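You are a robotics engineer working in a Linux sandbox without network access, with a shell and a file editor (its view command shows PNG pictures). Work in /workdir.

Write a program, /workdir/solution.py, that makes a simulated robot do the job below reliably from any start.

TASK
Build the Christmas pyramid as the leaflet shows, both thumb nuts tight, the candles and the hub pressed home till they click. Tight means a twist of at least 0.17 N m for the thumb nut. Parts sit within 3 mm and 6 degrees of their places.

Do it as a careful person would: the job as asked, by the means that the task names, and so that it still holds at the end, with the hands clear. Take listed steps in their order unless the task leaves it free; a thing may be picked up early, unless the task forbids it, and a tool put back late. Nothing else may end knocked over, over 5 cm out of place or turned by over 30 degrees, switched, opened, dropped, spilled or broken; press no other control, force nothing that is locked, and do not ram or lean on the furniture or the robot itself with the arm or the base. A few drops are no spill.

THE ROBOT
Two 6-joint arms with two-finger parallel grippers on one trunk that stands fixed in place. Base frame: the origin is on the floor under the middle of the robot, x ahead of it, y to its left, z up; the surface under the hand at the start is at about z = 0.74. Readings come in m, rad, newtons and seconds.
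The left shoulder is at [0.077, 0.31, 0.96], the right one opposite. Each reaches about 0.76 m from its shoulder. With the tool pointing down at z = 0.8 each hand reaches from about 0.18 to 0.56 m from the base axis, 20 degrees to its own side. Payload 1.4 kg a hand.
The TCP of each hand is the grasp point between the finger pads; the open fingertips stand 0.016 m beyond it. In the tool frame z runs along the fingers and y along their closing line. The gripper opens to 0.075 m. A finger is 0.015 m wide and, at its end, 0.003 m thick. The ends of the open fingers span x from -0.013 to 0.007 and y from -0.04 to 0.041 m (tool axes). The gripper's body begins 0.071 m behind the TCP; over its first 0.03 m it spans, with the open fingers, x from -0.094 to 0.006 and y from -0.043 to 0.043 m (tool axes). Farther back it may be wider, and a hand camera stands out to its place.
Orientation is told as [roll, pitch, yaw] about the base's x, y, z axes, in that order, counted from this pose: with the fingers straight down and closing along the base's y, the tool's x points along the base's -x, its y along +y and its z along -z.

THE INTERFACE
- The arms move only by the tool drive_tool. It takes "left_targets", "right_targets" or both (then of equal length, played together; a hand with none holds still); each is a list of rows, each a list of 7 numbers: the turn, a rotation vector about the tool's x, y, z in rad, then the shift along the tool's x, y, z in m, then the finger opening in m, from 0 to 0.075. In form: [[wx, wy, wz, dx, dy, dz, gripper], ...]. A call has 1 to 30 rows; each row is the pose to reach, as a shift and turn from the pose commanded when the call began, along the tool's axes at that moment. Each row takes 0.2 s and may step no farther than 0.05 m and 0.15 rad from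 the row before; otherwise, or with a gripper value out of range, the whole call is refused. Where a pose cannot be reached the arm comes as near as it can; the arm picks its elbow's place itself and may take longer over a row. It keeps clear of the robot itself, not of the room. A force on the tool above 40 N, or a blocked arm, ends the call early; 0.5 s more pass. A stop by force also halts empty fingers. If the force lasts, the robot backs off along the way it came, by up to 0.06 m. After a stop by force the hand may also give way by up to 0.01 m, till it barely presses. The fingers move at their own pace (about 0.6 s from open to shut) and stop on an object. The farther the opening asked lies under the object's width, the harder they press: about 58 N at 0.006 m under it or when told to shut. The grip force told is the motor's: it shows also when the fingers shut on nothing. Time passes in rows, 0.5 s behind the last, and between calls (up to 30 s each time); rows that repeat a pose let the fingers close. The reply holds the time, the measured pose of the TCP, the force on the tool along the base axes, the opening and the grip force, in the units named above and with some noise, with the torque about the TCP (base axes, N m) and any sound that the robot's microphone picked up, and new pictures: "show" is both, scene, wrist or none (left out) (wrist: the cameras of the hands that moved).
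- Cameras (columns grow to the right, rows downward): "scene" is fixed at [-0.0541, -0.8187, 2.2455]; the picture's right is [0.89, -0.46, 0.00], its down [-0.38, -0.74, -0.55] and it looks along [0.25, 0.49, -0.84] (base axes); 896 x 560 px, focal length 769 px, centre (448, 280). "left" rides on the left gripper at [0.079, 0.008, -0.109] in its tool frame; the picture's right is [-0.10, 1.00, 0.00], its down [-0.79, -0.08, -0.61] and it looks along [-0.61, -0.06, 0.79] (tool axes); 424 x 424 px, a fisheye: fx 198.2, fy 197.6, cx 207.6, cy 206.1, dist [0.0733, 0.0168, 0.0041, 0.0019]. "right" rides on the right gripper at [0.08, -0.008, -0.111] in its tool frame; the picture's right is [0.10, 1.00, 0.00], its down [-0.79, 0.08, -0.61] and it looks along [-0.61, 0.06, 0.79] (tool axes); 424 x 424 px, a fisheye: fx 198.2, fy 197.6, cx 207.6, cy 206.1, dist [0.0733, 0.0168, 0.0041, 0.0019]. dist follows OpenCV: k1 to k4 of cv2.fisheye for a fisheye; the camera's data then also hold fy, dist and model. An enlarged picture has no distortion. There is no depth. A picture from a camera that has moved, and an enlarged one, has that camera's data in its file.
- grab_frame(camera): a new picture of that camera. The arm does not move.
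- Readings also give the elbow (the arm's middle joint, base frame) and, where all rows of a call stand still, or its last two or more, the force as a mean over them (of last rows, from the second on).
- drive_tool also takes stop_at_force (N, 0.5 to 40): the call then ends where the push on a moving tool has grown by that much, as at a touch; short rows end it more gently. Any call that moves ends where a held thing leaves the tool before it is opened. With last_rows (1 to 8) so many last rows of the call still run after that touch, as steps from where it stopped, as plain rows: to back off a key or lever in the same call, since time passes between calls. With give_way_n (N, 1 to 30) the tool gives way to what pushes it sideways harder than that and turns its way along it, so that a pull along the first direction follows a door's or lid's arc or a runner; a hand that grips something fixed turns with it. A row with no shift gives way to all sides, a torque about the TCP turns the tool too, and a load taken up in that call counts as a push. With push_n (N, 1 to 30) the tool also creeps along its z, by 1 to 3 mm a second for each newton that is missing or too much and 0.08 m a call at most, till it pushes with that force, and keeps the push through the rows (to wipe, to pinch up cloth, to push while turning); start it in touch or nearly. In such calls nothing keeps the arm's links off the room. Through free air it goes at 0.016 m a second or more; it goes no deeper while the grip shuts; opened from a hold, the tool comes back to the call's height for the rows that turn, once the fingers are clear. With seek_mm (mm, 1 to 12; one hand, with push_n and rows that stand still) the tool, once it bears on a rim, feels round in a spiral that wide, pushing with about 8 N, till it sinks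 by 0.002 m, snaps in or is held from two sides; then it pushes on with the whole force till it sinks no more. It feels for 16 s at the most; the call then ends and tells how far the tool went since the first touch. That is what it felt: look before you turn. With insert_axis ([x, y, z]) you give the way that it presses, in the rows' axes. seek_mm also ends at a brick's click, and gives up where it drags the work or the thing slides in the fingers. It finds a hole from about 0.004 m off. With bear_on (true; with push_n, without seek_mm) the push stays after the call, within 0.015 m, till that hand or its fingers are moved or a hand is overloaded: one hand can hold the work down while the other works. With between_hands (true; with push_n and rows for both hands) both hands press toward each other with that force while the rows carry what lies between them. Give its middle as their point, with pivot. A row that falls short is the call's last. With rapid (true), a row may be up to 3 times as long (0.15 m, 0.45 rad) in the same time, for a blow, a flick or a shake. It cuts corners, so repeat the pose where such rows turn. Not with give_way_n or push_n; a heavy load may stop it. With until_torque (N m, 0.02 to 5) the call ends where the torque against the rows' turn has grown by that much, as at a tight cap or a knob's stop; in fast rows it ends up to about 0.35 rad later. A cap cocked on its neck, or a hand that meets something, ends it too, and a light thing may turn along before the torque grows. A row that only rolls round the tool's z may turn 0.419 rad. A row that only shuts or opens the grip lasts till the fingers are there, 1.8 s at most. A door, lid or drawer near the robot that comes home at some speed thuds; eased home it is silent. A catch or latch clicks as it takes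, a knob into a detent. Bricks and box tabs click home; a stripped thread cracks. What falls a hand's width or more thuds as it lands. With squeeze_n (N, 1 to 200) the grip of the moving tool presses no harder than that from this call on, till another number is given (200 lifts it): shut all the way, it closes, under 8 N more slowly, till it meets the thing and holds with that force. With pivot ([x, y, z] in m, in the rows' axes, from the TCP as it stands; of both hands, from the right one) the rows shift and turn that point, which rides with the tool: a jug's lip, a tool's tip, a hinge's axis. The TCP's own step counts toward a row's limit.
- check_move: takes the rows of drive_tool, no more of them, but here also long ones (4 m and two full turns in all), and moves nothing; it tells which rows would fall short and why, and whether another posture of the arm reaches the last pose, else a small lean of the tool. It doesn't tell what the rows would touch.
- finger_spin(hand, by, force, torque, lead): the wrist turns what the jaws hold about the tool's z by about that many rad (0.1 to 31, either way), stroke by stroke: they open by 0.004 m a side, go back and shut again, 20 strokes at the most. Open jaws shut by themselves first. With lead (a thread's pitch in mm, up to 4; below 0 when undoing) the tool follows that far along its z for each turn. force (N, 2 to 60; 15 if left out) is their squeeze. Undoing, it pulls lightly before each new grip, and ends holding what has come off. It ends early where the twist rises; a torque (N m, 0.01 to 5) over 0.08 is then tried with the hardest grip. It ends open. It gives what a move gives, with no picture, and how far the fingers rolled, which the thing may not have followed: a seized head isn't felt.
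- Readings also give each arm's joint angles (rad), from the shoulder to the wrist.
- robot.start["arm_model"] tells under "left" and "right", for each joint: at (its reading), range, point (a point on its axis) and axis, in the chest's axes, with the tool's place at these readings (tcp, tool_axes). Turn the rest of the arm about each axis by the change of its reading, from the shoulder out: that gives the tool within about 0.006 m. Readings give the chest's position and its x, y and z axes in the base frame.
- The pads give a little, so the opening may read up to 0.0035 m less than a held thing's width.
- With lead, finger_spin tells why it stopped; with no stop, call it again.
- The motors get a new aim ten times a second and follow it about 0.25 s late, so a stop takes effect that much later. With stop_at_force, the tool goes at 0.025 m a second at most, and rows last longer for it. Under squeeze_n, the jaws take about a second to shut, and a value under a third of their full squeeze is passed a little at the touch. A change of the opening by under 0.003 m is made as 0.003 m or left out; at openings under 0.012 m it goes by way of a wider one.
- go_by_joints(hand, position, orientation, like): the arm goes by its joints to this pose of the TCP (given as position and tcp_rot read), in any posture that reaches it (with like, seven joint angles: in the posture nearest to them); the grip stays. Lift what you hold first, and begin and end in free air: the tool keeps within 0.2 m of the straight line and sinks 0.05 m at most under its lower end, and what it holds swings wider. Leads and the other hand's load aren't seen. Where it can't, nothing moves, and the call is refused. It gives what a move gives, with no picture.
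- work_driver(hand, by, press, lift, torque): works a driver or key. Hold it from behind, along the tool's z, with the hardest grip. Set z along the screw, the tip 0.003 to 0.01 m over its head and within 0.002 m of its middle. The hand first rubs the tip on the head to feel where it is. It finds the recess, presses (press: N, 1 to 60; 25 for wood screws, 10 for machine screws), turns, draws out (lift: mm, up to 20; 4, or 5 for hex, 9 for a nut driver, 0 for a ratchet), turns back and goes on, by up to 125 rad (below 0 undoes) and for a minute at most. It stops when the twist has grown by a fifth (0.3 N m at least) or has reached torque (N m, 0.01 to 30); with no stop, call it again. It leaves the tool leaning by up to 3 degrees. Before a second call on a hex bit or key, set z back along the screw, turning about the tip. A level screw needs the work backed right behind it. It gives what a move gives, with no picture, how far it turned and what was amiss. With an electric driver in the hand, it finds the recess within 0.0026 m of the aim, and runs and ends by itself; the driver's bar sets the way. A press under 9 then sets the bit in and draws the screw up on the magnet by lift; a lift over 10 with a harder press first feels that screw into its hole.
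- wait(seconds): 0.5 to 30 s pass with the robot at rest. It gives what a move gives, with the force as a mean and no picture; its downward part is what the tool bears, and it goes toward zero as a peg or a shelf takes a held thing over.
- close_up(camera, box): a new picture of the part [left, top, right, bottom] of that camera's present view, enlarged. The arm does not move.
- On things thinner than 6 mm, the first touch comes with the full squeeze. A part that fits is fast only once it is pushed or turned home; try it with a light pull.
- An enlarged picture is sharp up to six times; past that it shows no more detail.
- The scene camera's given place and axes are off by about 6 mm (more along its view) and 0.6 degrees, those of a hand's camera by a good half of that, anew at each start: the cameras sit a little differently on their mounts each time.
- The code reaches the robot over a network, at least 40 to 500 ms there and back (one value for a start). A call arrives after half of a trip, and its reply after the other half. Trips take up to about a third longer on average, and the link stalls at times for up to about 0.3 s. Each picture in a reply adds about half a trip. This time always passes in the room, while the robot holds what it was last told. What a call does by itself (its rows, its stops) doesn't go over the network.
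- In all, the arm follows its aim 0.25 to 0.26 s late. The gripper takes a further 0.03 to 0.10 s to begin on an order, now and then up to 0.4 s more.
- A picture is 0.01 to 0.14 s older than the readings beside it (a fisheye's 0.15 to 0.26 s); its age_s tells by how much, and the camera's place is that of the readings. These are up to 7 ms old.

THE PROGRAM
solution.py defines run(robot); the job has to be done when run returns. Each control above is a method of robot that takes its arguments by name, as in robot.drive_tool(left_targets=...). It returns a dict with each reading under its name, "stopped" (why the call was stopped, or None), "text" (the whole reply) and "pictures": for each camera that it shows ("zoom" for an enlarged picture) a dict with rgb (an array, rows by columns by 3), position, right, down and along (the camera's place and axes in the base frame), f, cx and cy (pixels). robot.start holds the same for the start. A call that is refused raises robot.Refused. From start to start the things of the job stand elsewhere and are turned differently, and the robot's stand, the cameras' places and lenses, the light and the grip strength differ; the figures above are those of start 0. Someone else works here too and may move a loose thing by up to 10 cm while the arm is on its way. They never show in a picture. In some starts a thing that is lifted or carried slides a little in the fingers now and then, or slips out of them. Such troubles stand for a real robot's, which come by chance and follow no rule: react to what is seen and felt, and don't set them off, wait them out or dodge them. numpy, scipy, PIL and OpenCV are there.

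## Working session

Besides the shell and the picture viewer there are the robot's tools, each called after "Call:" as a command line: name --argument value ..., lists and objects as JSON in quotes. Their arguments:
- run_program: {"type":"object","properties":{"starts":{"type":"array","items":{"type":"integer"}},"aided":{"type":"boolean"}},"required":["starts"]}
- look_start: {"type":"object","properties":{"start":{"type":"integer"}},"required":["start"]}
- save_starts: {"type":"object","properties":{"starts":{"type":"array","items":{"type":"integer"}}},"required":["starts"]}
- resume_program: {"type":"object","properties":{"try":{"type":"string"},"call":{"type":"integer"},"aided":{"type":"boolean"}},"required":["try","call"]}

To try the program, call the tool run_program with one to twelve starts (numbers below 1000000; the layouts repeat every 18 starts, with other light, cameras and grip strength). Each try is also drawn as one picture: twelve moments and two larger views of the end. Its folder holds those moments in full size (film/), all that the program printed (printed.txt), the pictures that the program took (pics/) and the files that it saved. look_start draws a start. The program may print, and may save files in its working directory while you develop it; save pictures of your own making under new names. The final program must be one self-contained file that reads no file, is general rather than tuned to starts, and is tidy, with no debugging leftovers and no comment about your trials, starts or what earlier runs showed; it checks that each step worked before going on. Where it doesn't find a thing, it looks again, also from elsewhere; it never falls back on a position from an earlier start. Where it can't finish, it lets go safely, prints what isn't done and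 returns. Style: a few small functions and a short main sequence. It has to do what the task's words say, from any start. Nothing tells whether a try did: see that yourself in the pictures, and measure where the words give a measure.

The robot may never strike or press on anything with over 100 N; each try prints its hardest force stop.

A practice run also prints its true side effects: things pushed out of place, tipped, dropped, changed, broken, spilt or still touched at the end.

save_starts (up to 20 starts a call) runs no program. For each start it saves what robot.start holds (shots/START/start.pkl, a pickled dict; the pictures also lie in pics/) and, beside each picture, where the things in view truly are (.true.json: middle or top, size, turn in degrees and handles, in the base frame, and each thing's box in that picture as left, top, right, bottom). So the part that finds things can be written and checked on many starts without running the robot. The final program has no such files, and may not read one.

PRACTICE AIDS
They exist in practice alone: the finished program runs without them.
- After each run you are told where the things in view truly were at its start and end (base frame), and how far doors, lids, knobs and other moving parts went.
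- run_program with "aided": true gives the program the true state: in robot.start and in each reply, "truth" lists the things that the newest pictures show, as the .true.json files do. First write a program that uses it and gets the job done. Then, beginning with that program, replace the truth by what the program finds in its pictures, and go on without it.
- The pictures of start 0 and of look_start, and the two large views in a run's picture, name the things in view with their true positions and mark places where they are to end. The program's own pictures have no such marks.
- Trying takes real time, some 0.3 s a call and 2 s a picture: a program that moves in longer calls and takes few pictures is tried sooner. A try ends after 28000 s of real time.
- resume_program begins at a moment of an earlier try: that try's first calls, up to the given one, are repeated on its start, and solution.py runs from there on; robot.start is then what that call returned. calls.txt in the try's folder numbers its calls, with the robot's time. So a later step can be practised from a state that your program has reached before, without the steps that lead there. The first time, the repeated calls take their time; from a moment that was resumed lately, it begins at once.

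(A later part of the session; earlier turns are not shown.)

```bash
cd /workdir/dev; cat p06_arm.py p07_world.py
```

```text
# ---------------------------------------------------------------- the arms

DOWN = np.diag([-1.0, 1, -1])
JOINT_PLACES = np.array([[0.06, 0, 0], [0.08, 0, 0], [0.08, 0, 0.264], [0.325, 0, 0.324], [0.325, 0, 0.25],
                         [0.325, 0, 0.2147]])
JOINT_ZERO = np.array([0, 0, pi / 2, pi / 2, pi / 2, 0])
JOINT_LOW = np.array([-1.5, -1.0, 0.45, -1.536, 0.035, -2.059])
JOINT_HIGH = np.array([1.5, 2.06, 3.05, 1.536, 3.107, 2.059])
STIFFNESS = np.array([80.0, 80, 80, 10, 10, 10])
BALL = unit([corner for corner in product((-1, 0, 1), repeat=3) if any(corner)])


def tool_pose(position, roll=0, pitch=0, yaw=0):
    return frame(Rotation.from_euler('xyz', (roll, pitch, yaw)).as_matrix() @ DOWN, position)


class Linkage(Body):
    """An arm's joints. Its estimates: each joint's offset, sag under weight and play, and the shoulder's shift."""

    def __init__(self, belief, side, chest):
        guess = np.r_[np.zeros(6), 0, 2, 1.5, 10, 10, 0, 2, 0, 0, 0, 1.5, 1.2, 0, 0, 0] * 1e-3
        doubt = np.r_[15, 15, 15, 35, 35, 35, 0, 1, 1, 6, 8, 0, 1, 0.6, 0.6, 1, 1.5, 1.5, 2, 2, 2] * 1e-3
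        super().__init__(belief, guess, doubt)
        self.side, self.shoulder = side, chest + 0.3 * side * Y
        self.axes = np.array([-side * Z, Y, Y, Y, side * X, side * Z])
        self.cached = None, None

    def stepped(self, local, change):
        return local + change

    def chain(self, joints):
        """The tool's pose, and a point on each joint's axis with its direction."""
        pose, places, axes = shift(self.shoulder), [], []
        for place, axis, angle in zip(JOINT_PLACES, self.axes, joints - JOINT_ZERO):
            places.append(apply(pose, place))
            axes.append(pose[:3, :3] @ axis)
            pose = pose @ turn(axis * angle, place)
        return pose @ frame(DOWN, (0.281, 0, 0.0837)), np.array(places), np.array(axes)

    def solve(self, poses):
        """The joints for poses of the tool; where one is too far, the elbow comes out straight."""
        x, y, z = ((poses @ (-0.044, 0, -0.1663, 1))[..., :3] - self.shoulder - JOINT_PLACES[0]).T
        heading, (ahead, left, top) = np.arctan2(y, x), (poses[..., :3, :3] @ DOWN).T.swapaxes(0, 1)
        ahead, left = cos(heading) * ahead + sin(heading) * left, cos(heading) * left - sin(heading) * ahead
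        pitch, roll, spin = np.arctan2(ahead[2], top[2]), -np.arcsin(left[2].clip(-1, 1)), np.arctan2(*left[:2])
        out, up = np.hypot(x, y) - 0.02 + 0.074 * sin(pitch), z + 0.074 * cos(pitch)
        upper, fore = 0.264, np.hypot(0.245, 0.06)
        bend = np.arccos(np.clip((out ** 2 + up ** 2 - upper ** 2 - fore ** 2) / (2 * upper * fore), -1, 1))
        lean = np.arctan2(out, up) - np.arctan2(fore * sin(bend), upper + fore * cos(bend))
        elbow = bend + np.arctan2(0.06, 0.245)
        return np.array([-self.side * heading, lean, elbow, pitch + pi - lean - elbow,
                         pi / 2 + self.side * roll, self.side * spin]).T

    def bends(self, joints, play):
        """How much each estimate turns each joint."""
        tool, places, axes = self.chain(joints)
        middles = [*((places[1:3] + places[2:4]) / 2), places[3], places[4], apply(tool, (-0.044, 0, -0.1))]
        weights = -9.81 * np.outer([1.0, 0.9, 0.4, 0.45, 0.8], Z)
        load = [np.cross(middles[max(j - 1, 0):] - places[j], weights[max(j - 1, 0):]).sum(0) @ axes[j]
                for j in range(6)]
        return np.hstack([np.eye(6), np.diag(load), -np.diag(play)])

    def read(self, joints, reading, play):
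        self.joints, self.reading, self.play = joints, reading, play
        self.bending, self.cached = self.bends(joints, play), (None, None)
        self.remainder = inv(self.chain(joints)[0]) @ reading

    def bent(self):
        if self.cached[0] is not self.local:
            self.cached = self.local, self.chain(self.joints + self.bending @ self.local[:18])
        return self.cached[1]

    @property
    def pose(self):
        return shift(self.local[18:]) @ self.bent()[0] @ self.remainder

    def twist(self):
        _, places, axes = self.bent()
        twist = np.zeros((6, len(self.belief.cov)))
        twist[:, self.slot] = np.c_[np.c_[axes, np.cross(places, axes)].T @ self.bending, np.eye(6)[:, 3:]]
        return twist

    def reading_for(self, true, play=np.zeros(6)):
        return true - self.bends(true, play) @ self.local[:18]


def slack_after(state, steps, gap):
    """Which side of its gap each joint lies on after each step."""
    states = []
    for step in steps:
        state = np.clip(state + step / gap, -1, 1)
        states.append(state)
    return np.array(states)


class Arm:
    def __init__(self, robot, belief, name):
        self.robot, self.name, self.side = robot, name, 1 if name == 'left' else -1
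        self.linkage = Linkage(belief, self.side, np.array(robot.start['chest position']))
        self.hand = Body(belief, np.eye(4), spread(0.2, 0.8), self.linkage)
        self.linkage.read(*self.posture(robot.start), np.zeros(6))
        self.clicked = False
        self.note(robot.start)
        self.aim, self.sure, self.opening = self.linkage.reading, False, min(self.width, 0.075)
        self.held = self.grasp = self.twin = None
        self.lag, self.droop = np.array([4.4, 12, 9, 9, 10, 7]) * 1e-3, np.array([0, -2, 0, 0, 0, 0]) * 1e-3
        picture = robot.start['pictures'][name]
        axes = Rotation.from_matrix(np.c_[picture['right'], picture['down'], picture['along']]).as_matrix()
        self.camera = Body(belief, inv(self.aim) @ frame(axes, picture['position']), spread(0.4, 3), self.hand)
        self.lens, self.white = View(picture), 0
        self.fingers = [Part(belief, 'finger', finger_shape(side).done()) for side in (-1, 1)]
        self.palm, self.casing = palm_shape(self.side).done(), lens_shape(self.side).done()
        self.place_fingers()

    @property
    def pose(self):
        return self.hand.pose

    @property
    def joints(self):
        return self.solve(self.pose)

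    @property
    def motors(self):
        return self.linkage.solve(self.linkage.reading)

    def solve(self, pose):
        return self.linkage.solve(shift(-self.linkage.local[18:]) @ pose @ inv(self.hand.local))

    def pose_at(self, joints):
        return shift(self.linkage.local[18:]) @ self.linkage.chain(joints)[0] @ self.hand.local

    def awkwardness(self, poses):
        """A cost for poses of the tool, which grows near the joints' limits and as the elbow gets straight."""
        motors = self.solve(poses) - self.linkage.bending @ self.linkage.local[:18]
        leeway = np.minimum(motors - JOINT_LOW, JOINT_HIGH - motors).min(-1)
        cost = (3 * np.maximum(0.23 - leeway, 0) + 1.2 * np.maximum(1.45 - motors[..., 2], 0)
                + 0.1 * np.abs(motors[..., 5]) + 0.2 * np.abs(motors[..., 4] - pi / 2))
        return np.where(leeway > 0.03, cost, np.inf)

    def posture(self, reply):
        joints = np.delete(reply[self.name + '_joint angles'], 2)
        told = tool_pose(reply[self.name + '_position'], *reply[self.name + '_tcp_rot'])
        return joints, frame(blend(told, self.linkage.chain(joints)[0], 0.5)[:3, :3], told[:3, 3])

    def note(self, reply):
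        self.width = reply[self.name + '_gripper_width']
        self.torque = reply[self.name + '_wrist_torque'][2]
        self.clicked |= 'snap' in reply['text'] or 'click' in reply['text']

    def place_fingers(self):
        for side, finger in zip((-1, 1), self.fingers):
            finger.put(shift(side * self.width / 2 * Y), spread(0.05, (0.1, 0.3, 0.1)), self.hand)

    def moved(self, reply, path=()):
        """Takes in the readings after a move along a path of joint angles."""
        joints, reading = self.posture(reply)
        steps = np.diff([self.motors, *path, self.linkage.solve(reading)], axis=0)
        self.linkage.read(joints, reading, slack_after(self.linkage.play, steps, 0.003)[-1])
        kept = np.exp(-norm(steps.sum(0)) / 0.5)
        self.hand.local = blend(np.eye(4), self.hand.local, kept)
        self.hand.fade(kept)
        self.hand.loosen(np.hypot(np.sqrt(1 - kept ** 2) * spread(0.2, 0.8), spread(0.06, 0.15)))
        self.note(reply)
        self.place_fingers()

    def drive(self, aims, path=(), **options):
        """Tells the arm some joint angles, one for each row."""
        poses, aims = [self.aim], np.clip([self.linkage.solve(self.aim), *aims], JOINT_LOW, JOINT_HIGH)
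        for last, joints in zip(aims, aims[1:]):
            count = int(1.05 * stride(poses[-1], self.linkage.chain(joints)[0], 0.05, 0.15)) + 1
            poses += [self.linkage.chain(between)[0] for between in np.linspace(last, joints, count + 1)[1:]]
        for start in range(1, len(poses), 30):
            rows = [[*map(float, twist_of(inv(self.aim) @ pose)), float(self.opening)] for pose in poses[start:][:30]]
            reply = self.robot.drive_tool(**{self.name + '_targets': rows}, **options)
            self.aim = poses[start:][:30][-1]
            self.note(reply)
            dev_call(self, poses, options, reply)  #DEV
            if reply['stopped'] or 'out of reach' in reply['text']:
                self.interrupted(reply)
                self.twin.interrupted(reply)
                raise Trouble(f'the {self.name} hand was stopped: {reply["stopped"] or "out of reach"}')
        self.moved(reply, path)
        return reply

    def interrupted(self, reply):
        self.moved(reply)
        self.hand.loosen(spread(0.3, 1))
        self.aim, self.sure = self.linkage.reading, False

    def pin_aim(self):
        """Rows count from the pose last told, so after a stop that pose is told anew."""
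        angles = Rotation.from_matrix(self.aim[:3, :3] @ DOWN).as_euler('xyz')
        reply = self.robot.go_by_joints(hand=self.name, position=self.aim[:3, 3].tolist(), orientation=angles.tolist())
        dev_call(self, [self.aim], dict(pin=1), reply)  #DEV
        self.moved(reply)
        self.sure = not reply['stopped']

    @property
    def lead(self):
        return self.linkage.solve(self.aim) - self.motors

    def follow(self, path, rest=0, free=True, **options):
        """Drives along true joint angles, leading each motor by the lag of its friction, which it learns."""
        steps = np.diff([self.joints, *path], axis=0)
        plays = slack_after(self.linkage.play, steps, 0.003)
        motors = np.array([self.linkage.reading_for(*state) for state in zip(path, plays)])
        sides = slack_after(np.clip((self.lead - self.droop) / self.lag, -1, 1), steps, 0.0015)
        aims = motors + self.droop + sides * self.lag
        reply = self.drive([*aims, *aims[-1:].repeat(rest, 0)], motors[:-2], **options)
        miss = self.lead - self.droop - sides[-1] * self.lag
        dev_log('     miss', (miss * 1000).round(0), sides[-1].round(1), (self.pose - self.pose_at(path[-1]))[:3, 3] * 1000)  #DEV
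        if free and self.sure:
            telling = (np.abs(slack_after(np.zeros(6), steps, 0.012)[-1]) == 1) * np.clip(miss, -0.008, 0.008)
            self.lag = np.maximum(self.lag + 0.1 * telling * sides[-1], 0.002)
            self.droop = self.droop + 0.1 * telling
        return reply

    def bear(self, force, at):
        """Pushes straight down with a point of the tool, by leading each joint as far as its softness asks."""
        _, places, axes = self.linkage.chain(self.joints)
        lead = np.cross(axes, at - places) @ (-force * Z) / STIFFNESS
        start, end = self.linkage.solve(self.aim), self.motors + self.droop + lead + np.clip(lead, -self.lag, self.lag)
        self.drive([*np.linspace(start, end, int(np.abs(end - start).max() / 0.035) + 3)[1:], end])

    def slide(self, *poses, pace=10 * MM, **options):
        """Moves the tool along straight lines."""
        path = []
        for a, b in zip([self.pose, *poses], poses):
            count = int(stride(a, b, pace, 0.07)) + 2
            path += [self.solve(blend(a, b, share)) for share in np.linspace(0, 1, count + 1)[1:]]
        return self.follow(path, **options)

    def sweep(self, corners, **options):
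        """Moves by the joints through some postures, starting and ending gently."""
        corners = np.array([self.joints, *corners])
        fine = np.vstack([np.linspace(a, b, 12, endpoint=False) for a, b in zip(corners, corners[1:])] + [corners[-1]])
        poses = [self.pose_at(joints) for joints in fine]
        rows = np.cumsum([0] + [stride(a, b, 0.03, 0.1) + 1e-6 for a, b in zip(poses, poses[1:])])
        speeds = np.r_[0.4, np.ones(int(rows[-1])), 0.6, 0.25]
        marks = np.cumsum(speeds) / speeds.sum() * rows[-1]
        return self.follow(np.transpose([np.interp(marks, rows, joint) for joint in fine.T]), **options)

    def grip(self, opening, **options):
        self.opening = np.clip(opening, 0, 0.075)
        return self.drive([self.motors + self.droop], **options)

    def steady_torque(self):
        self.note(self.robot.wait(seconds=0.5))
        return self.torque

    def solids(self):
        return [(self.palm, self.pose)] + [finger.solid for finger in self.fingers]

    def balls(self, joints):
        """Middles of balls that hold the links from the elbow to the wrist."""
        _, places, axes = self.linkage.chain(joints)
        return np.vstack([np.linspace(places[2], places[3], 7),
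                          np.linspace(places[4], places[4] + 0.06 * self.side * axes[4], 3)])

    def skin(self, opening):
        """Points over the hand in the tool's axes."""
        fingers = [finger.shape.cloud + side * opening / 2 * Y for side, finger in zip((-1, 1), self.fingers)]
        return np.vstack([*fingers, self.palm.cloud, self.casing.cloud])

    def box_round(self, points):
        """The square of the camera's picture that holds some points."""
        pixels = self.lens.project(apply(inv(self.camera.pose), points))
        side = int(np.clip(np.ptp(pixels, axis=0).max() + 16, 72, 280))
        corner = np.clip((pixels.min(0) + pixels.max(0) - side) / 2, 2, self.lens.size - side - 2).astype(int)
        return [*corner.tolist(), *(corner + side).tolist()]

    def picture(self, box=None):
        if box is None:
            return self.robot.grab_frame(camera=self.name)['pictures'][self.name]
        return self.robot.close_up(camera=self.name, box=box)['pictures']['zoom']

    def shoot(self, points=None):
        """A new view of the camera, enlarged round some points if they are given."""
        return View(self.picture(None if points is None else self.box_round(points)), self.camera, self.white)

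    def obstacle(self, pose):
        balls = self.balls(self.solve(pose))[:, None] + 0.055 * BALL
        return np.vstack([apply(pose, self.skin(self.width)), balls.reshape(-1, 3)])


# ---------------------------------------------------------------- the world

KIT = dict(base=1, board=2, leaflet=1, turntable=1, hub=1, column=2, bar=1, nut=2, vane=6, candle=2)
GOOD_FIT = 0.55

# Where the left hand looks from, the right one opposite: x, y, z, and roll, pitch, yaw in degrees.
SURVEY = np.array([[0.30, 0.27, 0.99, 0, 0, 0], [0.38, 0.22, 0.98, 0, -5, 65], [0.44, 0.26, 0.99, 0, -12, 0],
                   [0.50, 0.26, 0.98, 10, -12, -75], [0.39, 0.08, 0.98, 0, -12, -20], [0.33, 0.25, 0.98, 0, 0, -70]])
TILES = None, [78, 56, 208, 186], [208, 56, 338, 186]


class World:
    def __init__(self, robot):
        self.robot, self.belief = robot, Belief()
        self.arms = self.left, self.right = [Arm(robot, self.belief, name) for name in ('left', 'right')]
        self.left.twin, self.right.twin = self.right, self.left
        self.parts = [Part(self.belief, kind) for kind, count in KIT.items() for _ in range(count)]
        self.base, self.rim = self.all('base')[0], None
        self.table, *self.eyes = [Body(self.belief, np.eye(4), np.zeros(6)) for _ in range(1 + 2 * len(SURVEY))]

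    def all(self, kind):
        return [part for part in self.parts if part.kind == kind]

    def missing(self, kind):
        return [part for part in self.all(kind) if not part.known]

    def known(self):
        return [part for part in self.parts if part.known]

    def solids(self, view):
        """All that may hide things in a view; in an older view the hand has been masked out instead."""
        hands = self.left.solids() + self.right.solids() if view.camera.parent else []
        return [part.solid for part in self.known()] + hands

    def nearer_arm(self, part):
        return self.left if part.middle[1] > self.base.middle[1] else self.right

    def inside(self, points):
        """How far points lie inside the table's edge."""
        return -(points[..., :2] @ self.rim[:, :2].T + self.rim[:, 2]).max(-1)

    def floor(self, points):
        """The height of the table or the board under each point."""
        over = [(np.abs(apply(inv(board.pose), points)[:, :2]) < (0.14, 0.105)).all(1) for board in self.all('board')]
        return np.where(np.any(over, axis=0), BOARD_TOP, TABLE)

    def track(self, view, part):
        """Fits a part as if it had stayed and, where that is poor, as if it had moved; keeps a good fit."""
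        fit, cov = Fit(self, part, view), self.belief.cov.copy()
        for scale, good in ((1, 0.8), (3, GOOD_FIT)):
            if part.kind != 'finger' and fit.share < good and fit.expected > 20:
                kept, self.belief.cov = self.belief.cov, cov.copy()
                part.unsettle(scale)
                loose = Fit(self, part, view)
                if loose.share > max(fit.share + 0.08, GOOD_FIT + 0.03 * scale) and loose.count > 0.6 * fit.expected:
                    fit = loose
                    DEV['fits'].append(f'MOVED{scale}')  #DEV
                else:
                    self.belief.cov = kept
        dev_fit(self, fit)  #DEV
        if fit.share > GOOD_FIT:
            fit.keep()
        return fit.share > GOOD_FIT

    def see(self, view, parts):
        """Fits parts to a view, one after the other; tells which of them were found there."""
        found = [part for part in parts if self.track(view, part)]
        dev_views(self, view, parts, found)  #DEV
        return found


class Room:
    """What one arm must keep clear of, as things stand now."""

    def __init__(self, world, arm, other_poses=None, but=None):
        self.arm, self.floor, self.skins, other = arm, world.floor, {}, arm.twin
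        clouds = [part.cloud for part in world.known() if part not in (arm.held, but)]
        clouds += [other.obstacle(pose) for pose in ([other.pose] if other_poses is None else other_poses)]
        self.tree = cKDTree(np.vstack(clouds), balanced_tree=False)
        self.load = apply(arm.held.local, arm.held.shape.cloud[::3]) if arm.held else None

    def distances(self, points):
        nearest = self.tree.query(points, distance_upper_bound=0.025)[0]
        return np.min([nearest, points[:, 2] - self.floor(points) + MM, points[:, 0] - 0.11], axis=0).clip(None, 0.025)

    def gap(self, pose, opening, loaded=False, care=1):
        """The arm's least distance from things beyond a margin, which grows away from the fingertips."""
        if opening not in self.skins:
            skin = self.arm.skin(opening)
            self.skins[opening] = skin, np.clip(0.07 * norm(skin * (1, 0, 1) - 0.016 * Z, axis=1) + 2 * MM, 0, 0.011)
        skin, margin = self.skins[opening]
        gaps = [self.distances(apply(pose, skin)) - care * margin,
                self.tree.query(self.arm.balls(self.arm.solve(pose)), distance_upper_bound=0.08)[0] - 0.05]
        if loaded and self.load is not None:
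            gaps.append(self.distances(apply(pose, self.load)) - 3 * MM)
        return min(gap.min() for gap in gaps)

    def passable(self, corners, opening, end_gaps):
        """Whether a way by the joints is free; more room is asked for away from its ends."""
        corners = np.array(corners)
        way = np.vstack([np.linspace(a, b, int(np.abs(b - a) @ (25, 25, 20, 14, 12, 7)) + 3)[1:]
                         for a, b in zip(corners, corners[1:])])[:-1]
        for joints in way[RANDOM.permutation(len(way))]:
            wanted = min(0.012, *(gap - MM + 0.02 * norm(joints - end) for gap, end in zip(end_gaps, corners[[0, -1]])))
            if self.gap(self.arm.pose_at(joints), opening, True) < wanted:
                return False
        return True


def travel(world, arm, pose, opening=None, rest=1):
    """Takes the hand to a pose by a free way, with its fingers going to an opening."""
    if not arm.sure:
        arm.pin_aim()
    room, start, end = Room(world, arm), arm.joints, arm.solve(pose)
    opening = arm.opening if opening is None else opening
    widest = max(arm.width, opening)
    end_gaps = [min(room.gap(at, widest, True), 4 * MM) for at in (arm.pose, pose)]
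    for attempt in range(80):
        lift = np.array([0, -0.25, -0.6, 0.5, 0, 0]) * 0.12 * min(attempt, 6)
        stray = RANDOM.standard_normal((2, 6)) * min(0.012 * max(attempt - 6, 0), 0.4)
        vias = np.clip([start, end] + lift + stray, JOINT_LOW + 0.12, JOINT_HIGH - 0.12)
        corners = [*vias, end] if attempt else [end]
        if room.passable([start, *corners], widest, end_gaps):
            break
    else:
        raise Trouble(f'the {arm.name} hand has no free way')
    dev_log('travel', arm.name, attempt, np.array(end_gaps) * 1000)  #DEV
    arm.opening = opening
    arm.sweep(corners, rest=rest)


def park(world, arm):
    pose = tool_pose((0.26, 0.42 * arm.side, 0.99), yaw=0.5 * arm.side)
    if norm(arm.pose[:3, 3] - pose[:3, 3]) > 0.03:
        travel(world, arm, pose)
```

```bash
cd /workdir/dev; cat p08_finder.py p09_plan.py
```

```text
# ---------------------------------------------------------------- finding things

FLAT = 'board', 'leaflet', 'base'
TELLING = dict(board=PINE, leaflet=PAPER, base=BEECH, turntable=FIR, hub=RED, column=RED, bar=WALNUT, nut=GOLD,
               candle=FLAME, vane=BEECH)
DOUBTS = dict(board=spread((0.03, 0.03, 4), (15, 15, 0.2)), base=spread((0.03, 0.03, 6), (8, 8, 0.1)),
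              leaflet=spread((0.03, 1, 3), (10, 10, 0.2)), hub=spread((4, 4, 7), 2), vane=spread((8, 3, 3), 2),
              nut=spread(10, 2))


def find_fingers(world, arm):
    """Learns how the camera sits on the hand, and its colour cast."""
    for opening in (0.075, 0.02):
        arm.grip(opening)
        tips = np.vstack([apply(finger.pose, [0.016 * Z, -0.02 * Z]) for finger in arm.fingers])
        view = arm.shoot()
        view.white = arm.white = table_tone(view.rgb)
        world.see(view, arm.fingers)
        world.see(arm.shoot(tips), arm.fingers)


def render(view, solids):
    """For every fourth pixel each way: the point that it shows, that point's material, and whether it is the table."""
    eye, grid = view.camera.pose, view.pixels()[2::4, 2::4] - 0.5
    rays = view.rays(grid.reshape(-1, 2)) @ eye[:3, :3].T
    reach, material, number = cast(solids, eye[:3, 3], rays)
    layers = eye[:3, 3] + reach[:, None] * rays, material, number < 0
    return [layer.reshape(grid.shape[:2] + layer.shape[1:]) for layer in layers]


def widened(mask, scale):
    return cv2.dilate(mask.astype('u1').repeat(scale, 0).repeat(scale, 1), np.ones((scale + 1, scale + 1))) > 0


def station(arm, eye, boxes):
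    """Some views from where the hand is. The camera's pose stays in the filter as an eye, to be improved later."""
    eye.put(np.eye(4), np.zeros(6), arm.camera)
    eye.attach(None)
    views = [View(arm.picture(box), eye, arm.white) for box in boxes]
    for view in views:
        view.free &= ~widened(~render(view, arm.solids())[2], 4)
    return views


def survey(world, stray):
    """Pictures from all round, place by place."""
    stations = []
    for arm in world.arms:
        for place in SURVEY + stray * RANDOM.uniform(-1, 1, 6) * (0.02, 0.04, 0, 6, 6, 12):
            place = place * (1, arm.side, 1, arm.side, 1, arm.side)
            travel(world, arm, tool_pose(place[:3], *radians(place[3:])), 0.02, rest=2)
            stations.append(station(arm, world.eyes[len(stations)], TILES))
        park(world, arm)
    return stations


def table_rim(views):
    """The lines that bound the table top."""
    cells, votes = np.mgrid[0.1:1:0.005, -0.8:0.8:0.005, TABLE:1].reshape(3, -1).T, 0
    for view in views:
        row, column = view.index(view.project(apply(inv(view.camera.pose), cells)))
        votes += view.free[row, column] * (view.likenesses[TABLETOP, row // 2, column // 2].astype('f4') - 0.3)
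    return ConvexHull(cells[votes > 0.8, :2]).equations


class Clue:
    """How much better each of some materials would explain each pixel of a view than the known things do."""

    def __init__(self, world, view, kind, materials):
        self.view, self.eye, like = view, view.camera.pose, view.likenesses.astype('f4')
        points, paint, is_table = render(view, [part.solid for part in world.known()])
        explained = np.max([like[known] * widened(paint == known, 2) for known in np.unique(paint)], axis=0)
        explained = np.maximum(explained, like[PINE] * (kind == 'base'))
        usable = view.free[::2, ::2] & ~widened((is_table & (world.inside(points) < 0)) | (paint == PAPER), 2)
        self.reach = norm(points - self.eye[:3, 3], axis=-1).astype('f4').repeat(2, 0).repeat(2, 1).ravel() + 2 * MM
        self.gains = (usable * np.log((like[materials] + 0.03) / (explained + 0.03))).reshape(len(materials), -1)

    def gain(self, local, layers):
        row, column = self.view.index(self.view.project(local))
        cell = row // 2 * (self.view.size[0] // 2) + column // 2
        return self.gains.ravel()[cell + layers * len(self.reach)] * (norm(local, axis=-1) < self.reach[cell])

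    def suspects(self, layer, heights):
        """Points at some heights on rays through pixels that speak for a material."""
        gains = np.maximum(self.gains[layer], 0) ** 2 + 1e-9
        pixels = self.view.pixels()[::2, ::2].reshape(-1, 2)[RANDOM.choice(len(gains), len(heights), p=gains / gains.sum())]
        rays = self.view.rays(pixels + 0.5) @ self.eye[:3, :3].T
        return self.eye[:3, 3] + rays * ((heights - self.eye[2, 3]) / rays[:, 2])[:, None]


def frames(turns, shifts):
    poses = np.tile(np.eye(4), (len(turns), 1, 1))
    poses[:, :3, :3], poses[:, :3, 3] = Rotation.from_rotvec(turns).as_matrix(), shifts
    return poses


def sharpness(view, points):
    """How well a view shows some points: its pixels to a millimetre there, less for each point that is out of it."""
    local = apply(inv(view.camera.pose), points)
    return view.holds(view.project(local)).mean() ** 2 * view.focal[0] * MM / norm(local.mean(0))


def telling_points(kind):
    return SHAPES[kind].cloud[SHAPES[kind].skin[:, 6] == TELLING[kind]]


class Search:
    """Looks for things of one kind, by the tones of their faces in all pictures."""

    def __init__(self, world, stations, kind):
        self.world, self.kind, self.shape, self.flat = world, kind, SHAPES[kind], kind in FLAT
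        materials, layers = np.unique(self.shape.skin[:, 6].astype(int), return_inverse=True)
        self.skin, self.layer = np.c_[self.shape.skin[:, :6], layers], list(materials).index(TELLING[kind])
        self.telling = telling_points(kind)
        self.stations = [[Clue(world, view, kind, materials) for view in views[:1 if self.flat else 3]]
                         for views in stations]

    def places(self):
        """Points that several pictures show in the thing's most telling material, the surest first."""
        top = self.telling[:, 2].max() if self.flat else 0.07
        clues = [clue for station in self.stations for clue in station]
        points = np.vstack([clue.suspects(self.layer, TABLE + RANDOM.uniform(0, top, 1000)) for clue in clues])
        known = [part.cloud for part in self.world.known() if part.kind != 'board'] + [0 * Z]
        beside = cKDTree(np.vstack(known)).query(points, distance_upper_bound=4 * MM)[0]
        points = points[(self.world.inside(points) > 0) & (beside == np.inf)]
        votes = sum(clue.gain(apply(inv(clue.eye), points).astype('f4'), self.layer) for clue in clues)
        points = points[np.argsort(-votes)[:(votes > 0).sum()]]
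        while len(points):
            yield points[0]
            points = points[norm(points - points[0], axis=1) > max(0.5 * self.shape.radius, 0.02)]

    def scores(self, poses, clues, count):
        skin = self.skin[RANDOM.permutation(len(self.skin))[:count]]
        points, normals, total = np.c_[skin[:, :3], np.ones(len(skin))].T.astype('f4'), skin[:, 3:6].T.astype('f4'), 0
        for clue in clues:
            seen = (inv(clue.eye) @ poses).astype('f4')[:, :3]
            local = (seen.swapaxes(0, 1).reshape(-1, 4) @ points).reshape(3, len(poses), -1).transpose(1, 2, 0)
            facing = -np.einsum('pij,pi->pj', seen[..., :3], unit(seen[..., 3])).astype('f4') @ normals
            total += (clue.gain(local, skin[:, 6].astype(int)) * np.maximum(facing, 0)).mean(1)
        return total - 100 * np.maximum(TABLE - (poses[:, 2] @ points).min(1) - 2 * MM, 0)

    def unlike(self, poses, count):
        """The first few poses that differ in attitude."""
        chosen, symmetries = [], np.array(SYMMETRIES.get(self.kind, FLIPS[:2]))[:, :3, :3]
        while len(poses) and len(chosen) < count:
            chosen.append(poses[0])
            poses = poses[np.einsum('pij,sij->ps', poses[:, :3, :3], poses[0, :3, :3] @ symmetries).max(1) < 2.5]
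        return np.array(chosen)

    def poses_at(self, place):
        """Some good poses that cover a point: many tries, of which the best are varied ever less."""
        ball = place + 0.6 * self.shape.radius * BALL
        clues = [max(station, key=lambda clue: sharpness(clue.view, ball)) for station in self.stations]
        clues = sorted(clues, key=lambda clue: -sharpness(clue.view, ball))[:6]
        count, pivot = 1000, shift(self.telling.mean(0))
        tilts = (RANDOM.random((count, 1)) < 0.7 * (not self.flat)) * Rotation.random(count, RANDOM).as_rotvec()
        poses = (frames(np.outer(RANDOM.uniform(-pi, pi, count), Z), place)
                 @ frames(tilts, 0) @ frames(0 * tilts, -RANDOM.choice(self.telling, count)))
        levers = np.array([norm(np.cross(self.shape.cloud - pivot[:3, 3], axis), axis=1).mean() for axis in (X, Y, Z)])
        flips, count = Rotation.create_group('O').as_rotvec(), 300
        for stage, size in enumerate(np.geomspace(0.12 * self.shape.radius + MM, 0.6 * MM, 14)):
            if self.flat:
                poses[:, 2, 3] = TABLE
            scores = self.scores(poses, clues, 60 + 15 * stage)
            best = self.unlike(poses[np.argsort(-scores)], max(14 - stage, 4))
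            turns = np.clip(RANDOM.normal(0, size, (count, 3)) / levers, -0.6, 0.6)
            flipped = RANDOM.random(count) < 0.2 * (stage < 9)
            turns[flipped] += RANDOM.choice(flips, flipped.sum())
            changes = frames(turns * (Z if self.flat else 1), RANDOM.normal(0, size, (count, 3)))
            poses = np.vstack([best, RANDOM.choice(best, count) @ pivot @ changes @ inv(pivot)])
        DEV['scores'] = self.scores(best, clues, 400)  #DEV
        if self.kind == 'hub':
            return [best[0] @ spin for spin in SPINS[:4]]
        return [pose @ FLIPS[int(self.kind == 'base' and pose[0, 0] < 0)] for pose in best]


def confirm(world, views, part):
    """Fits a part in the pictures that show it, the best first, and tells how well its outline matches them."""
    cloud = part.cloud[::20]
    rated = sorted([(sharpness(view, cloud), k) for k, view in enumerate(views)], reverse=True)
    shares, counts = [0], [20]
    for rating, k in rated[:99 if part.kind in FLAT else 8]:
        if rating > 0.08:
            fit = Fit(world, part, views[k])
            if fit.share > GOOD_FIT + 0.05:
                fit.keep()
            shares.append(fit.share)
            counts.append(fit.expected * views[k].focal[0] / 200)
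    DEV['shares'] = np.array(shares[1:])  #DEV
    return np.average(shares, weights=counts)


def try_pose(world, views, part, pose, doubt, keep=False):
    """How well the pictures bear out that a part lies near a pose, and the pose that they give."""
    estimates, cov = world.belief.estimates(), world.belief.cov.copy()
    part.put(pose, np.zeros(6))
    part.loosen(doubt, pose @ shift(part.shape.middle * (part.kind not in FLAT)))
    part.known = True
    result = confirm(world, views, part), part.pose
    part.known = keep
    if not keep:
        world.belief.step(estimates, np.zeros(len(cov)))
        world.belief.cov = cov
    return result


def levelled(kind, pose):
    """The pose made upright, about the telling part and without turning the x axis aside."""
    pivot = shift(telling_points(kind).mean(0))
    return frame(rotation(Z * bearing(pose[:, 0])), (pose @ pivot)[:3, 3]) @ inv(pivot)


def best_match(world, views, part, poses):
    """The match, pose and doubt of the guess that the edges bear out best; an upright one gets a start."""
    def tried(pose, level):
        doubt = DOUBTS.get(part.kind, spread(5, 2)) * np.where(level, (0.05, 0.05, 1, 1, 1, 1), 1)
        for _ in range(2):
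            match, pose = try_pose(world, views, part, pose, doubt)
            if match < 0.5:
                break
        DEV['tried'].append('%.2f/%.0f' % (match, degrees(np.arccos(pose[2, 2].clip(-1, 1)))))  #DEV
        return match + 0.025 * level, pose, doubt

    DEV['tried'] = []  #DEV
    guesses = sorted([tried(pose, False) for pose in poses], key=first, reverse=True)
    guesses += [tried(levelled(part.kind, guess[1]), True) for guess in guesses[:2] if part.kind not in FLAT]
    return max(guesses, key=first)


def accept(world, views, part, match, pose, doubt):
    part.forget()
    if match > 0.62:
        try_pose(world, views, part, pose, doubt, keep=True)
    if part.known and part.kind in ('bar', 'nut', 'hub', 'vane'):
        points = part.cloud[part.shape.cloud[:, 2] > -5.5 * MM * (part.kind == 'bar') - 0.5 * MM]
        sunk = world.floor(points) - points[:, 2]
        part.local = shift(sunk[sunk < 5 * MM].max(initial=0) * Z) @ part.local
    dev_log('ACCEPT', part.known, part.kind, '%.2f' % match, part.middle * 1000, part.pose[:3, 2], *DEV['tried'])  #DEV


def find(world, stations, kind):
    """Tries likely places for the missing parts of a kind; a fair match counts only if no good one turns up."""
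    def is_new(point):
        return not any(part.known and part.surrounds(point) for part in world.all(kind))

    def take(guess):
        if world.missing(kind) and is_new(apply(guess[1], search.telling.mean(0))):
            accept(world, views, world.missing(kind)[0], *guess)

    search, views, fair = Search(world, stations, kind), sum(stations, []), []
    for place in islice(filter(is_new, search.places()), 2 * len(world.missing(kind)) + 6):
        fair.append(best_match(world, views, world.missing(kind)[0], search.poses_at(place)))
        dev_log('place', kind, place * 1000, DEV['scores'], *DEV['tried'])  #DEV
        if fair[-1][0] > 0.72:
            take(fair.pop())
        if not world.missing(kind):
            return
    for guess in sorted(fair, key=first, reverse=True):
        take(guess)


def recheck(world, views, part, at_work):
    """Looks whether a part is still where it was. What earlier steps have built in is only measured anew."""
    if part.parent:
        part.unsettle()
        match = confirm(world, views, part)
        dev_log('recheck', part.kind, '%.2f' % match, DEV['shares'])  #DEV
        if match < 0.5 and part.kind == at_work:
            part.forget()
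    else:
        fitted = part.fitted
        match, pose, doubt = best_match(world, views, part, [part.pose])
        accept(world, views, part, match - 0.05 * (part.kind not in FLAT), pose, doubt)
        part.fitted = fitted


def take_stock(world, at_work=None):
    """Looks all round for every thing, and again from other places if some are missing."""
    for _ in range(2):
        stations = survey(world, world.rim is not None)
        for kind in KIT:
            for part in world.all(kind):
                if part.known:
                    recheck(world, sum(stations, []), part, at_work)
            if world.missing(kind):
                if kind in FLAT:
                    world.rim = table_rim([views[0] for views in stations])
                find(world, stations, kind)
        if all(part.known for part in world.parts):
            return


# ---------------------------------------------------------------- grasps

SPINS = [turn(Z * k * pi / 12) for k in range(24)]
FLIPS = [np.eye(4), turn(Z * pi), turn(X * pi), turn(Y * pi)]
SYMMETRIES = dict(base=FLIPS[:1], turntable=SPINS, candle=SPINS, nut=SPINS, hub=SPINS, vane=FLIPS[:1], bar=FLIPS,
                  column=[flip @ spin for flip in FLIPS[::2] for spin in SPINS])

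# Where each part may be pinched: x and z on it, how far the fingertips pass that point, its width there, a cost.
PINCHES = dict(base=[(62, 25, 5, 22, 0), (-62, 25, 5, 22, 0)],
               turntable=[(0, 82, 14, 6, 0), (0, 122, 9, 6, 0.5)],
               candle=[(0, 38, 11, 11.8, 0), (0, 38, 3.5, 11.8, 0.3), (0, 12, 3.5, 11.8, 1)],
               column=[(0, 36, 11, 20, 0), (0, 36, 6, 20, 0.2), (0, 0, 6, 18, 0.6)],
               bar=[(0, 0, 2.5, 24, 0), (0, 0, 1, 24, 0.2), (31, 0, 2.5, 24, 0.4), (50, 0, 2, 24, 0.8)],
               nut=[(0, 13, 5, 24.6, 0), (0, 13, 2.5, 24.6, 0.4)],
               hub=[(0, 29, 9, 14, 0), (0, 32, 8, 14, 0.15), (0, 35, 5, 14, 0.4), (0, 9, 5, 54, 0.7)],
               vane=[(8, 9, 5.5, 8.8, 0), (8, 11, 3.5, 8.8, 0.3), (8, 13, 2.5, 8.8, 0.7), (24, 10, 3.5, 8.8, 1),
                     (24, 5, 3, 8.8, 1), (8, 5, 3, 8.8, 1.2), (0, -7, 3.5, 5.8, 1)])
CLEAR = dict(base=30, turntable=76, candle=48, column=34, bar=60, nut=34, hub=42, vane=36)


class Grasp:
    """A pose of the tool in a part's frame."""

    def __init__(self, kind, pose, width, depth, cost):
        self.kind, self.pose, self.width, self.depth, self.cost = kind, pose, width, depth, cost
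        self.clear = CLEAR[kind] * MM
        self.wide, self.ajar = round(width + 0.011, 4), round(width + 0.008, 4)

    def turned(self, symmetry):
        return Grasp(self.kind, symmetry @ self.pose, self.width, self.depth, self.cost)


@cache
def grasps(kind):
    """All pinches of a part in which nothing but the pads touches it, the best first."""
    found, yaws = [], dict(vane=(0, 180), base=range(0, 360, 30), bar=(0, 180)).get(kind, (0,))
    hand = np.vstack([finger_shape(1).done().cloud, palm_shape(1).done().cloud])
    tree = cKDTree(hand)
    for (x, z, depth, width, cost), pitch, yaw in product(PINCHES[kind], radians(range(-180, 180, 15)), radians(yaws)):
        pose = tool_pose((x * MM, 0, z * MM), 0, pitch, yaw) @ shift((depth - 16) * MM * Z)
        cloud = apply(inv(pose), SHAPES[kind].cloud)
        cloud[:, 1] = np.abs(cloud[:, 1]) - width * MM / 2
        beside = cloud[(cloud[:, 1] > MM) | (cloud[:, 2] < -0.055)]
        if not len(beside) or tree.query(beside, distance_upper_bound=0.01)[0].min() > 2.5 * MM:
            found.append(Grasp(kind, pose, width * MM, depth * MM, cost + min(abs(pitch), 1.2)))
    return sorted(found, key=lambda grasp: grasp.cost)


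def rough_grasps(part):
    """Level pinches of a nut whichever way it lies, for it is nearly a ball."""
    return [Grasp('nut', inv(part.pose) @ backed(tool_pose(part.middle, 0, pitch, yaw), 0.012), 0.026, 0.004, 9)
            for pitch, yaw in product(radians((-35, -45)), radians(range(-60, 61, 20))) if part.kind == 'nut']


def backed(pose, distance):
    return pose @ shift(-distance * Z)


def raised(pose, height):
    return shift(height * Z) @ pose


def easiest(room, poses, opening, clear, rise):
    """Of some tool poses, the cost and number of the best one that the hand can back away from and rise from."""
    poses = np.array(poses)
    ways = np.array([poses, raised(poses, rise), backed(poses, 0.015), backed(poses, clear)])
    costs = np.max([room.arm.awkwardness(way) for way in ways], axis=0)
    costs[(poses[:, 2, :3] @ room.arm.skin(opening)[::5].T).min(1) + poses[:, 2, 3] < TABLE - MM] = np.inf
    for care, k in product((1, 0.4), np.argsort(costs)[:np.isfinite(costs).sum()]):
        if all(room.gap(pose, opening, care=care) > 0 for pose in ways[:, k]):
            return costs[k] + 1.3 * (1 - care), k
    return np.inf, None


def pick_cost(room, part, grasp):
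    """The cost of taking a part from where it lies, and the grasp turned as suits best."""
    turned = [grasp.turned(symmetry) for symmetry in SYMMETRIES[part.kind]]
    cost, k = easiest(room, [part.pose @ option.pose for option in turned], grasp.wide, grasp.clear, 0.03)
    return cost, turned[k or 0]


def put_cost(room, step, grasp):
    """The cost of putting a part held so in a seat, and its best pose there on the host."""
    goals = step.goals()
    cost, k = easiest(room, step.host.pose @ goals @ grasp.pose, grasp.ajar, grasp.clear, step.rise)
    return cost + grasp.cost, goals[k or 0]


def hand_sweep(arm, grasp):
    """Points that the hand passes as it opens and backs away, in the part's frame."""
    return np.vstack([apply(backed(grasp.pose, distance), arm.skin(opening))
                      for distance, opening in ((0, grasp.width), (0, grasp.wide), (0.012, grasp.wide))])


def relays(giver, held, takers):
    """Those of the other hand's grasps, each with a cost, that leave the giver's fingers room."""
    tree = cKDTree(hand_sweep(giver, held))
    for cost, grasp in takers:
        sweep = hand_sweep(giver.twin, grasp)[::3]
        margin = np.minimum(3 * MM + 0.1 * norm(sweep - grasp.pose[:3, 3], axis=1), 0.015)
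        for symmetry in SYMMETRIES[grasp.kind][::2 if len(SYMMETRIES[grasp.kind]) > 4 else 1]:
            if (tree.query(apply(symmetry, sweep), distance_upper_bound=0.016)[0] > margin).all():
                yield cost, grasp.turned(symmetry)


def rated_grasps(world, arm, part, step):
    """All of an arm's grasps by how well they serve to put a part in its seat."""
    room = Room(world, arm, [], part)
    costs = [min(put_cost(room, step, grasp)[0], 10 + grasp.cost) for grasp in grasps(part.kind)]
    return sorted(zip(costs, grasps(part.kind)), key=first)


def plan_pick(world, part, step):
    """The arm and grasp for a part: one that also serves to put it in its seat, else one to hand it over with."""
    best, others = (np.inf, None, None), []
    for arm in world.nearer_arm(part), world.nearer_arm(part).twin:
        room, without = Room(world, arm, []), Room(world, arm, [], part)
        for grasp in grasps(part.kind) + rough_grasps(part):
            if grasp.cost < best[0]:
                cost, turned = pick_cost(room, part, grasp)
                if cost + grasp.cost < best[0]:
                    others.append((cost + 0.5 * grasp.cost, arm, turned))
                    best = min(best, (cost + put_cost(without, step, turned)[0], arm, turned), key=first)
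    if best[0] > 9 and others:
        takers = {arm: rated_grasps(world, arm.twin, part, step) for arm in {option[1] for option in others}}
        best = min([best] + [(cost + next(relays(arm, grasp, takers[arm]), [20])[0], arm, grasp)
                             for cost, arm, grasp in sorted(others, key=first)[:24]], key=first)
        DEV['relay'] = True  #DEV
    if best[1] is None:
        raise Trouble(f'no hand can take the {part.kind} where it lies')
    dev_log('plan', part.kind, best[1].name, '%.2f' % best[0], dev_fmt(best[2].pose), DEV.pop('relay', ''))  #DEV
    return best[1:]


def meeting_pose(world, giver, grasp):
    """Where the giver may hold its part so that the other hand can take it with a grasp."""
    places = RANDOM.uniform((0.3, -0.2, TABLE + 0.1), (0.5, 0.2, TABLE + 0.33), (30000, 3))
    poses = frames(Rotation.random(len(places), RANDOM).as_rotvec(), places)
    gives, takes = poses @ inv(giver.held.local), poses @ grasp.pose
    costs = 2 * places[:, 2] + sum(np.maximum(arm.awkwardness(tools), arm.awkwardness(backed(tools, grasp.clear)))
                                   for arm, tools in ((giver, gives), (giver.twin, takes)))
    room = Room(world, giver, [])
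    for k in np.argsort(costs)[:min(np.isfinite(costs).sum(), 150)]:
        if all(room.gap(backed(gives[k], distance), grasp.wide, True) > 0.008 for distance in (0, grasp.clear)):
            beside = Room(world, giver.twin, [gives[k]], giver.held)
            if beside.gap(takes[k], grasp.wide) > 0 and beside.gap(backed(takes[k], grasp.clear), grasp.wide) > 0.008:
                dev_log('meeting', '%.2f' % costs[k], places[k], giver.solve(gives[k]), giver.twin.solve(takes[k]))  #DEV
                return gives[k]
```

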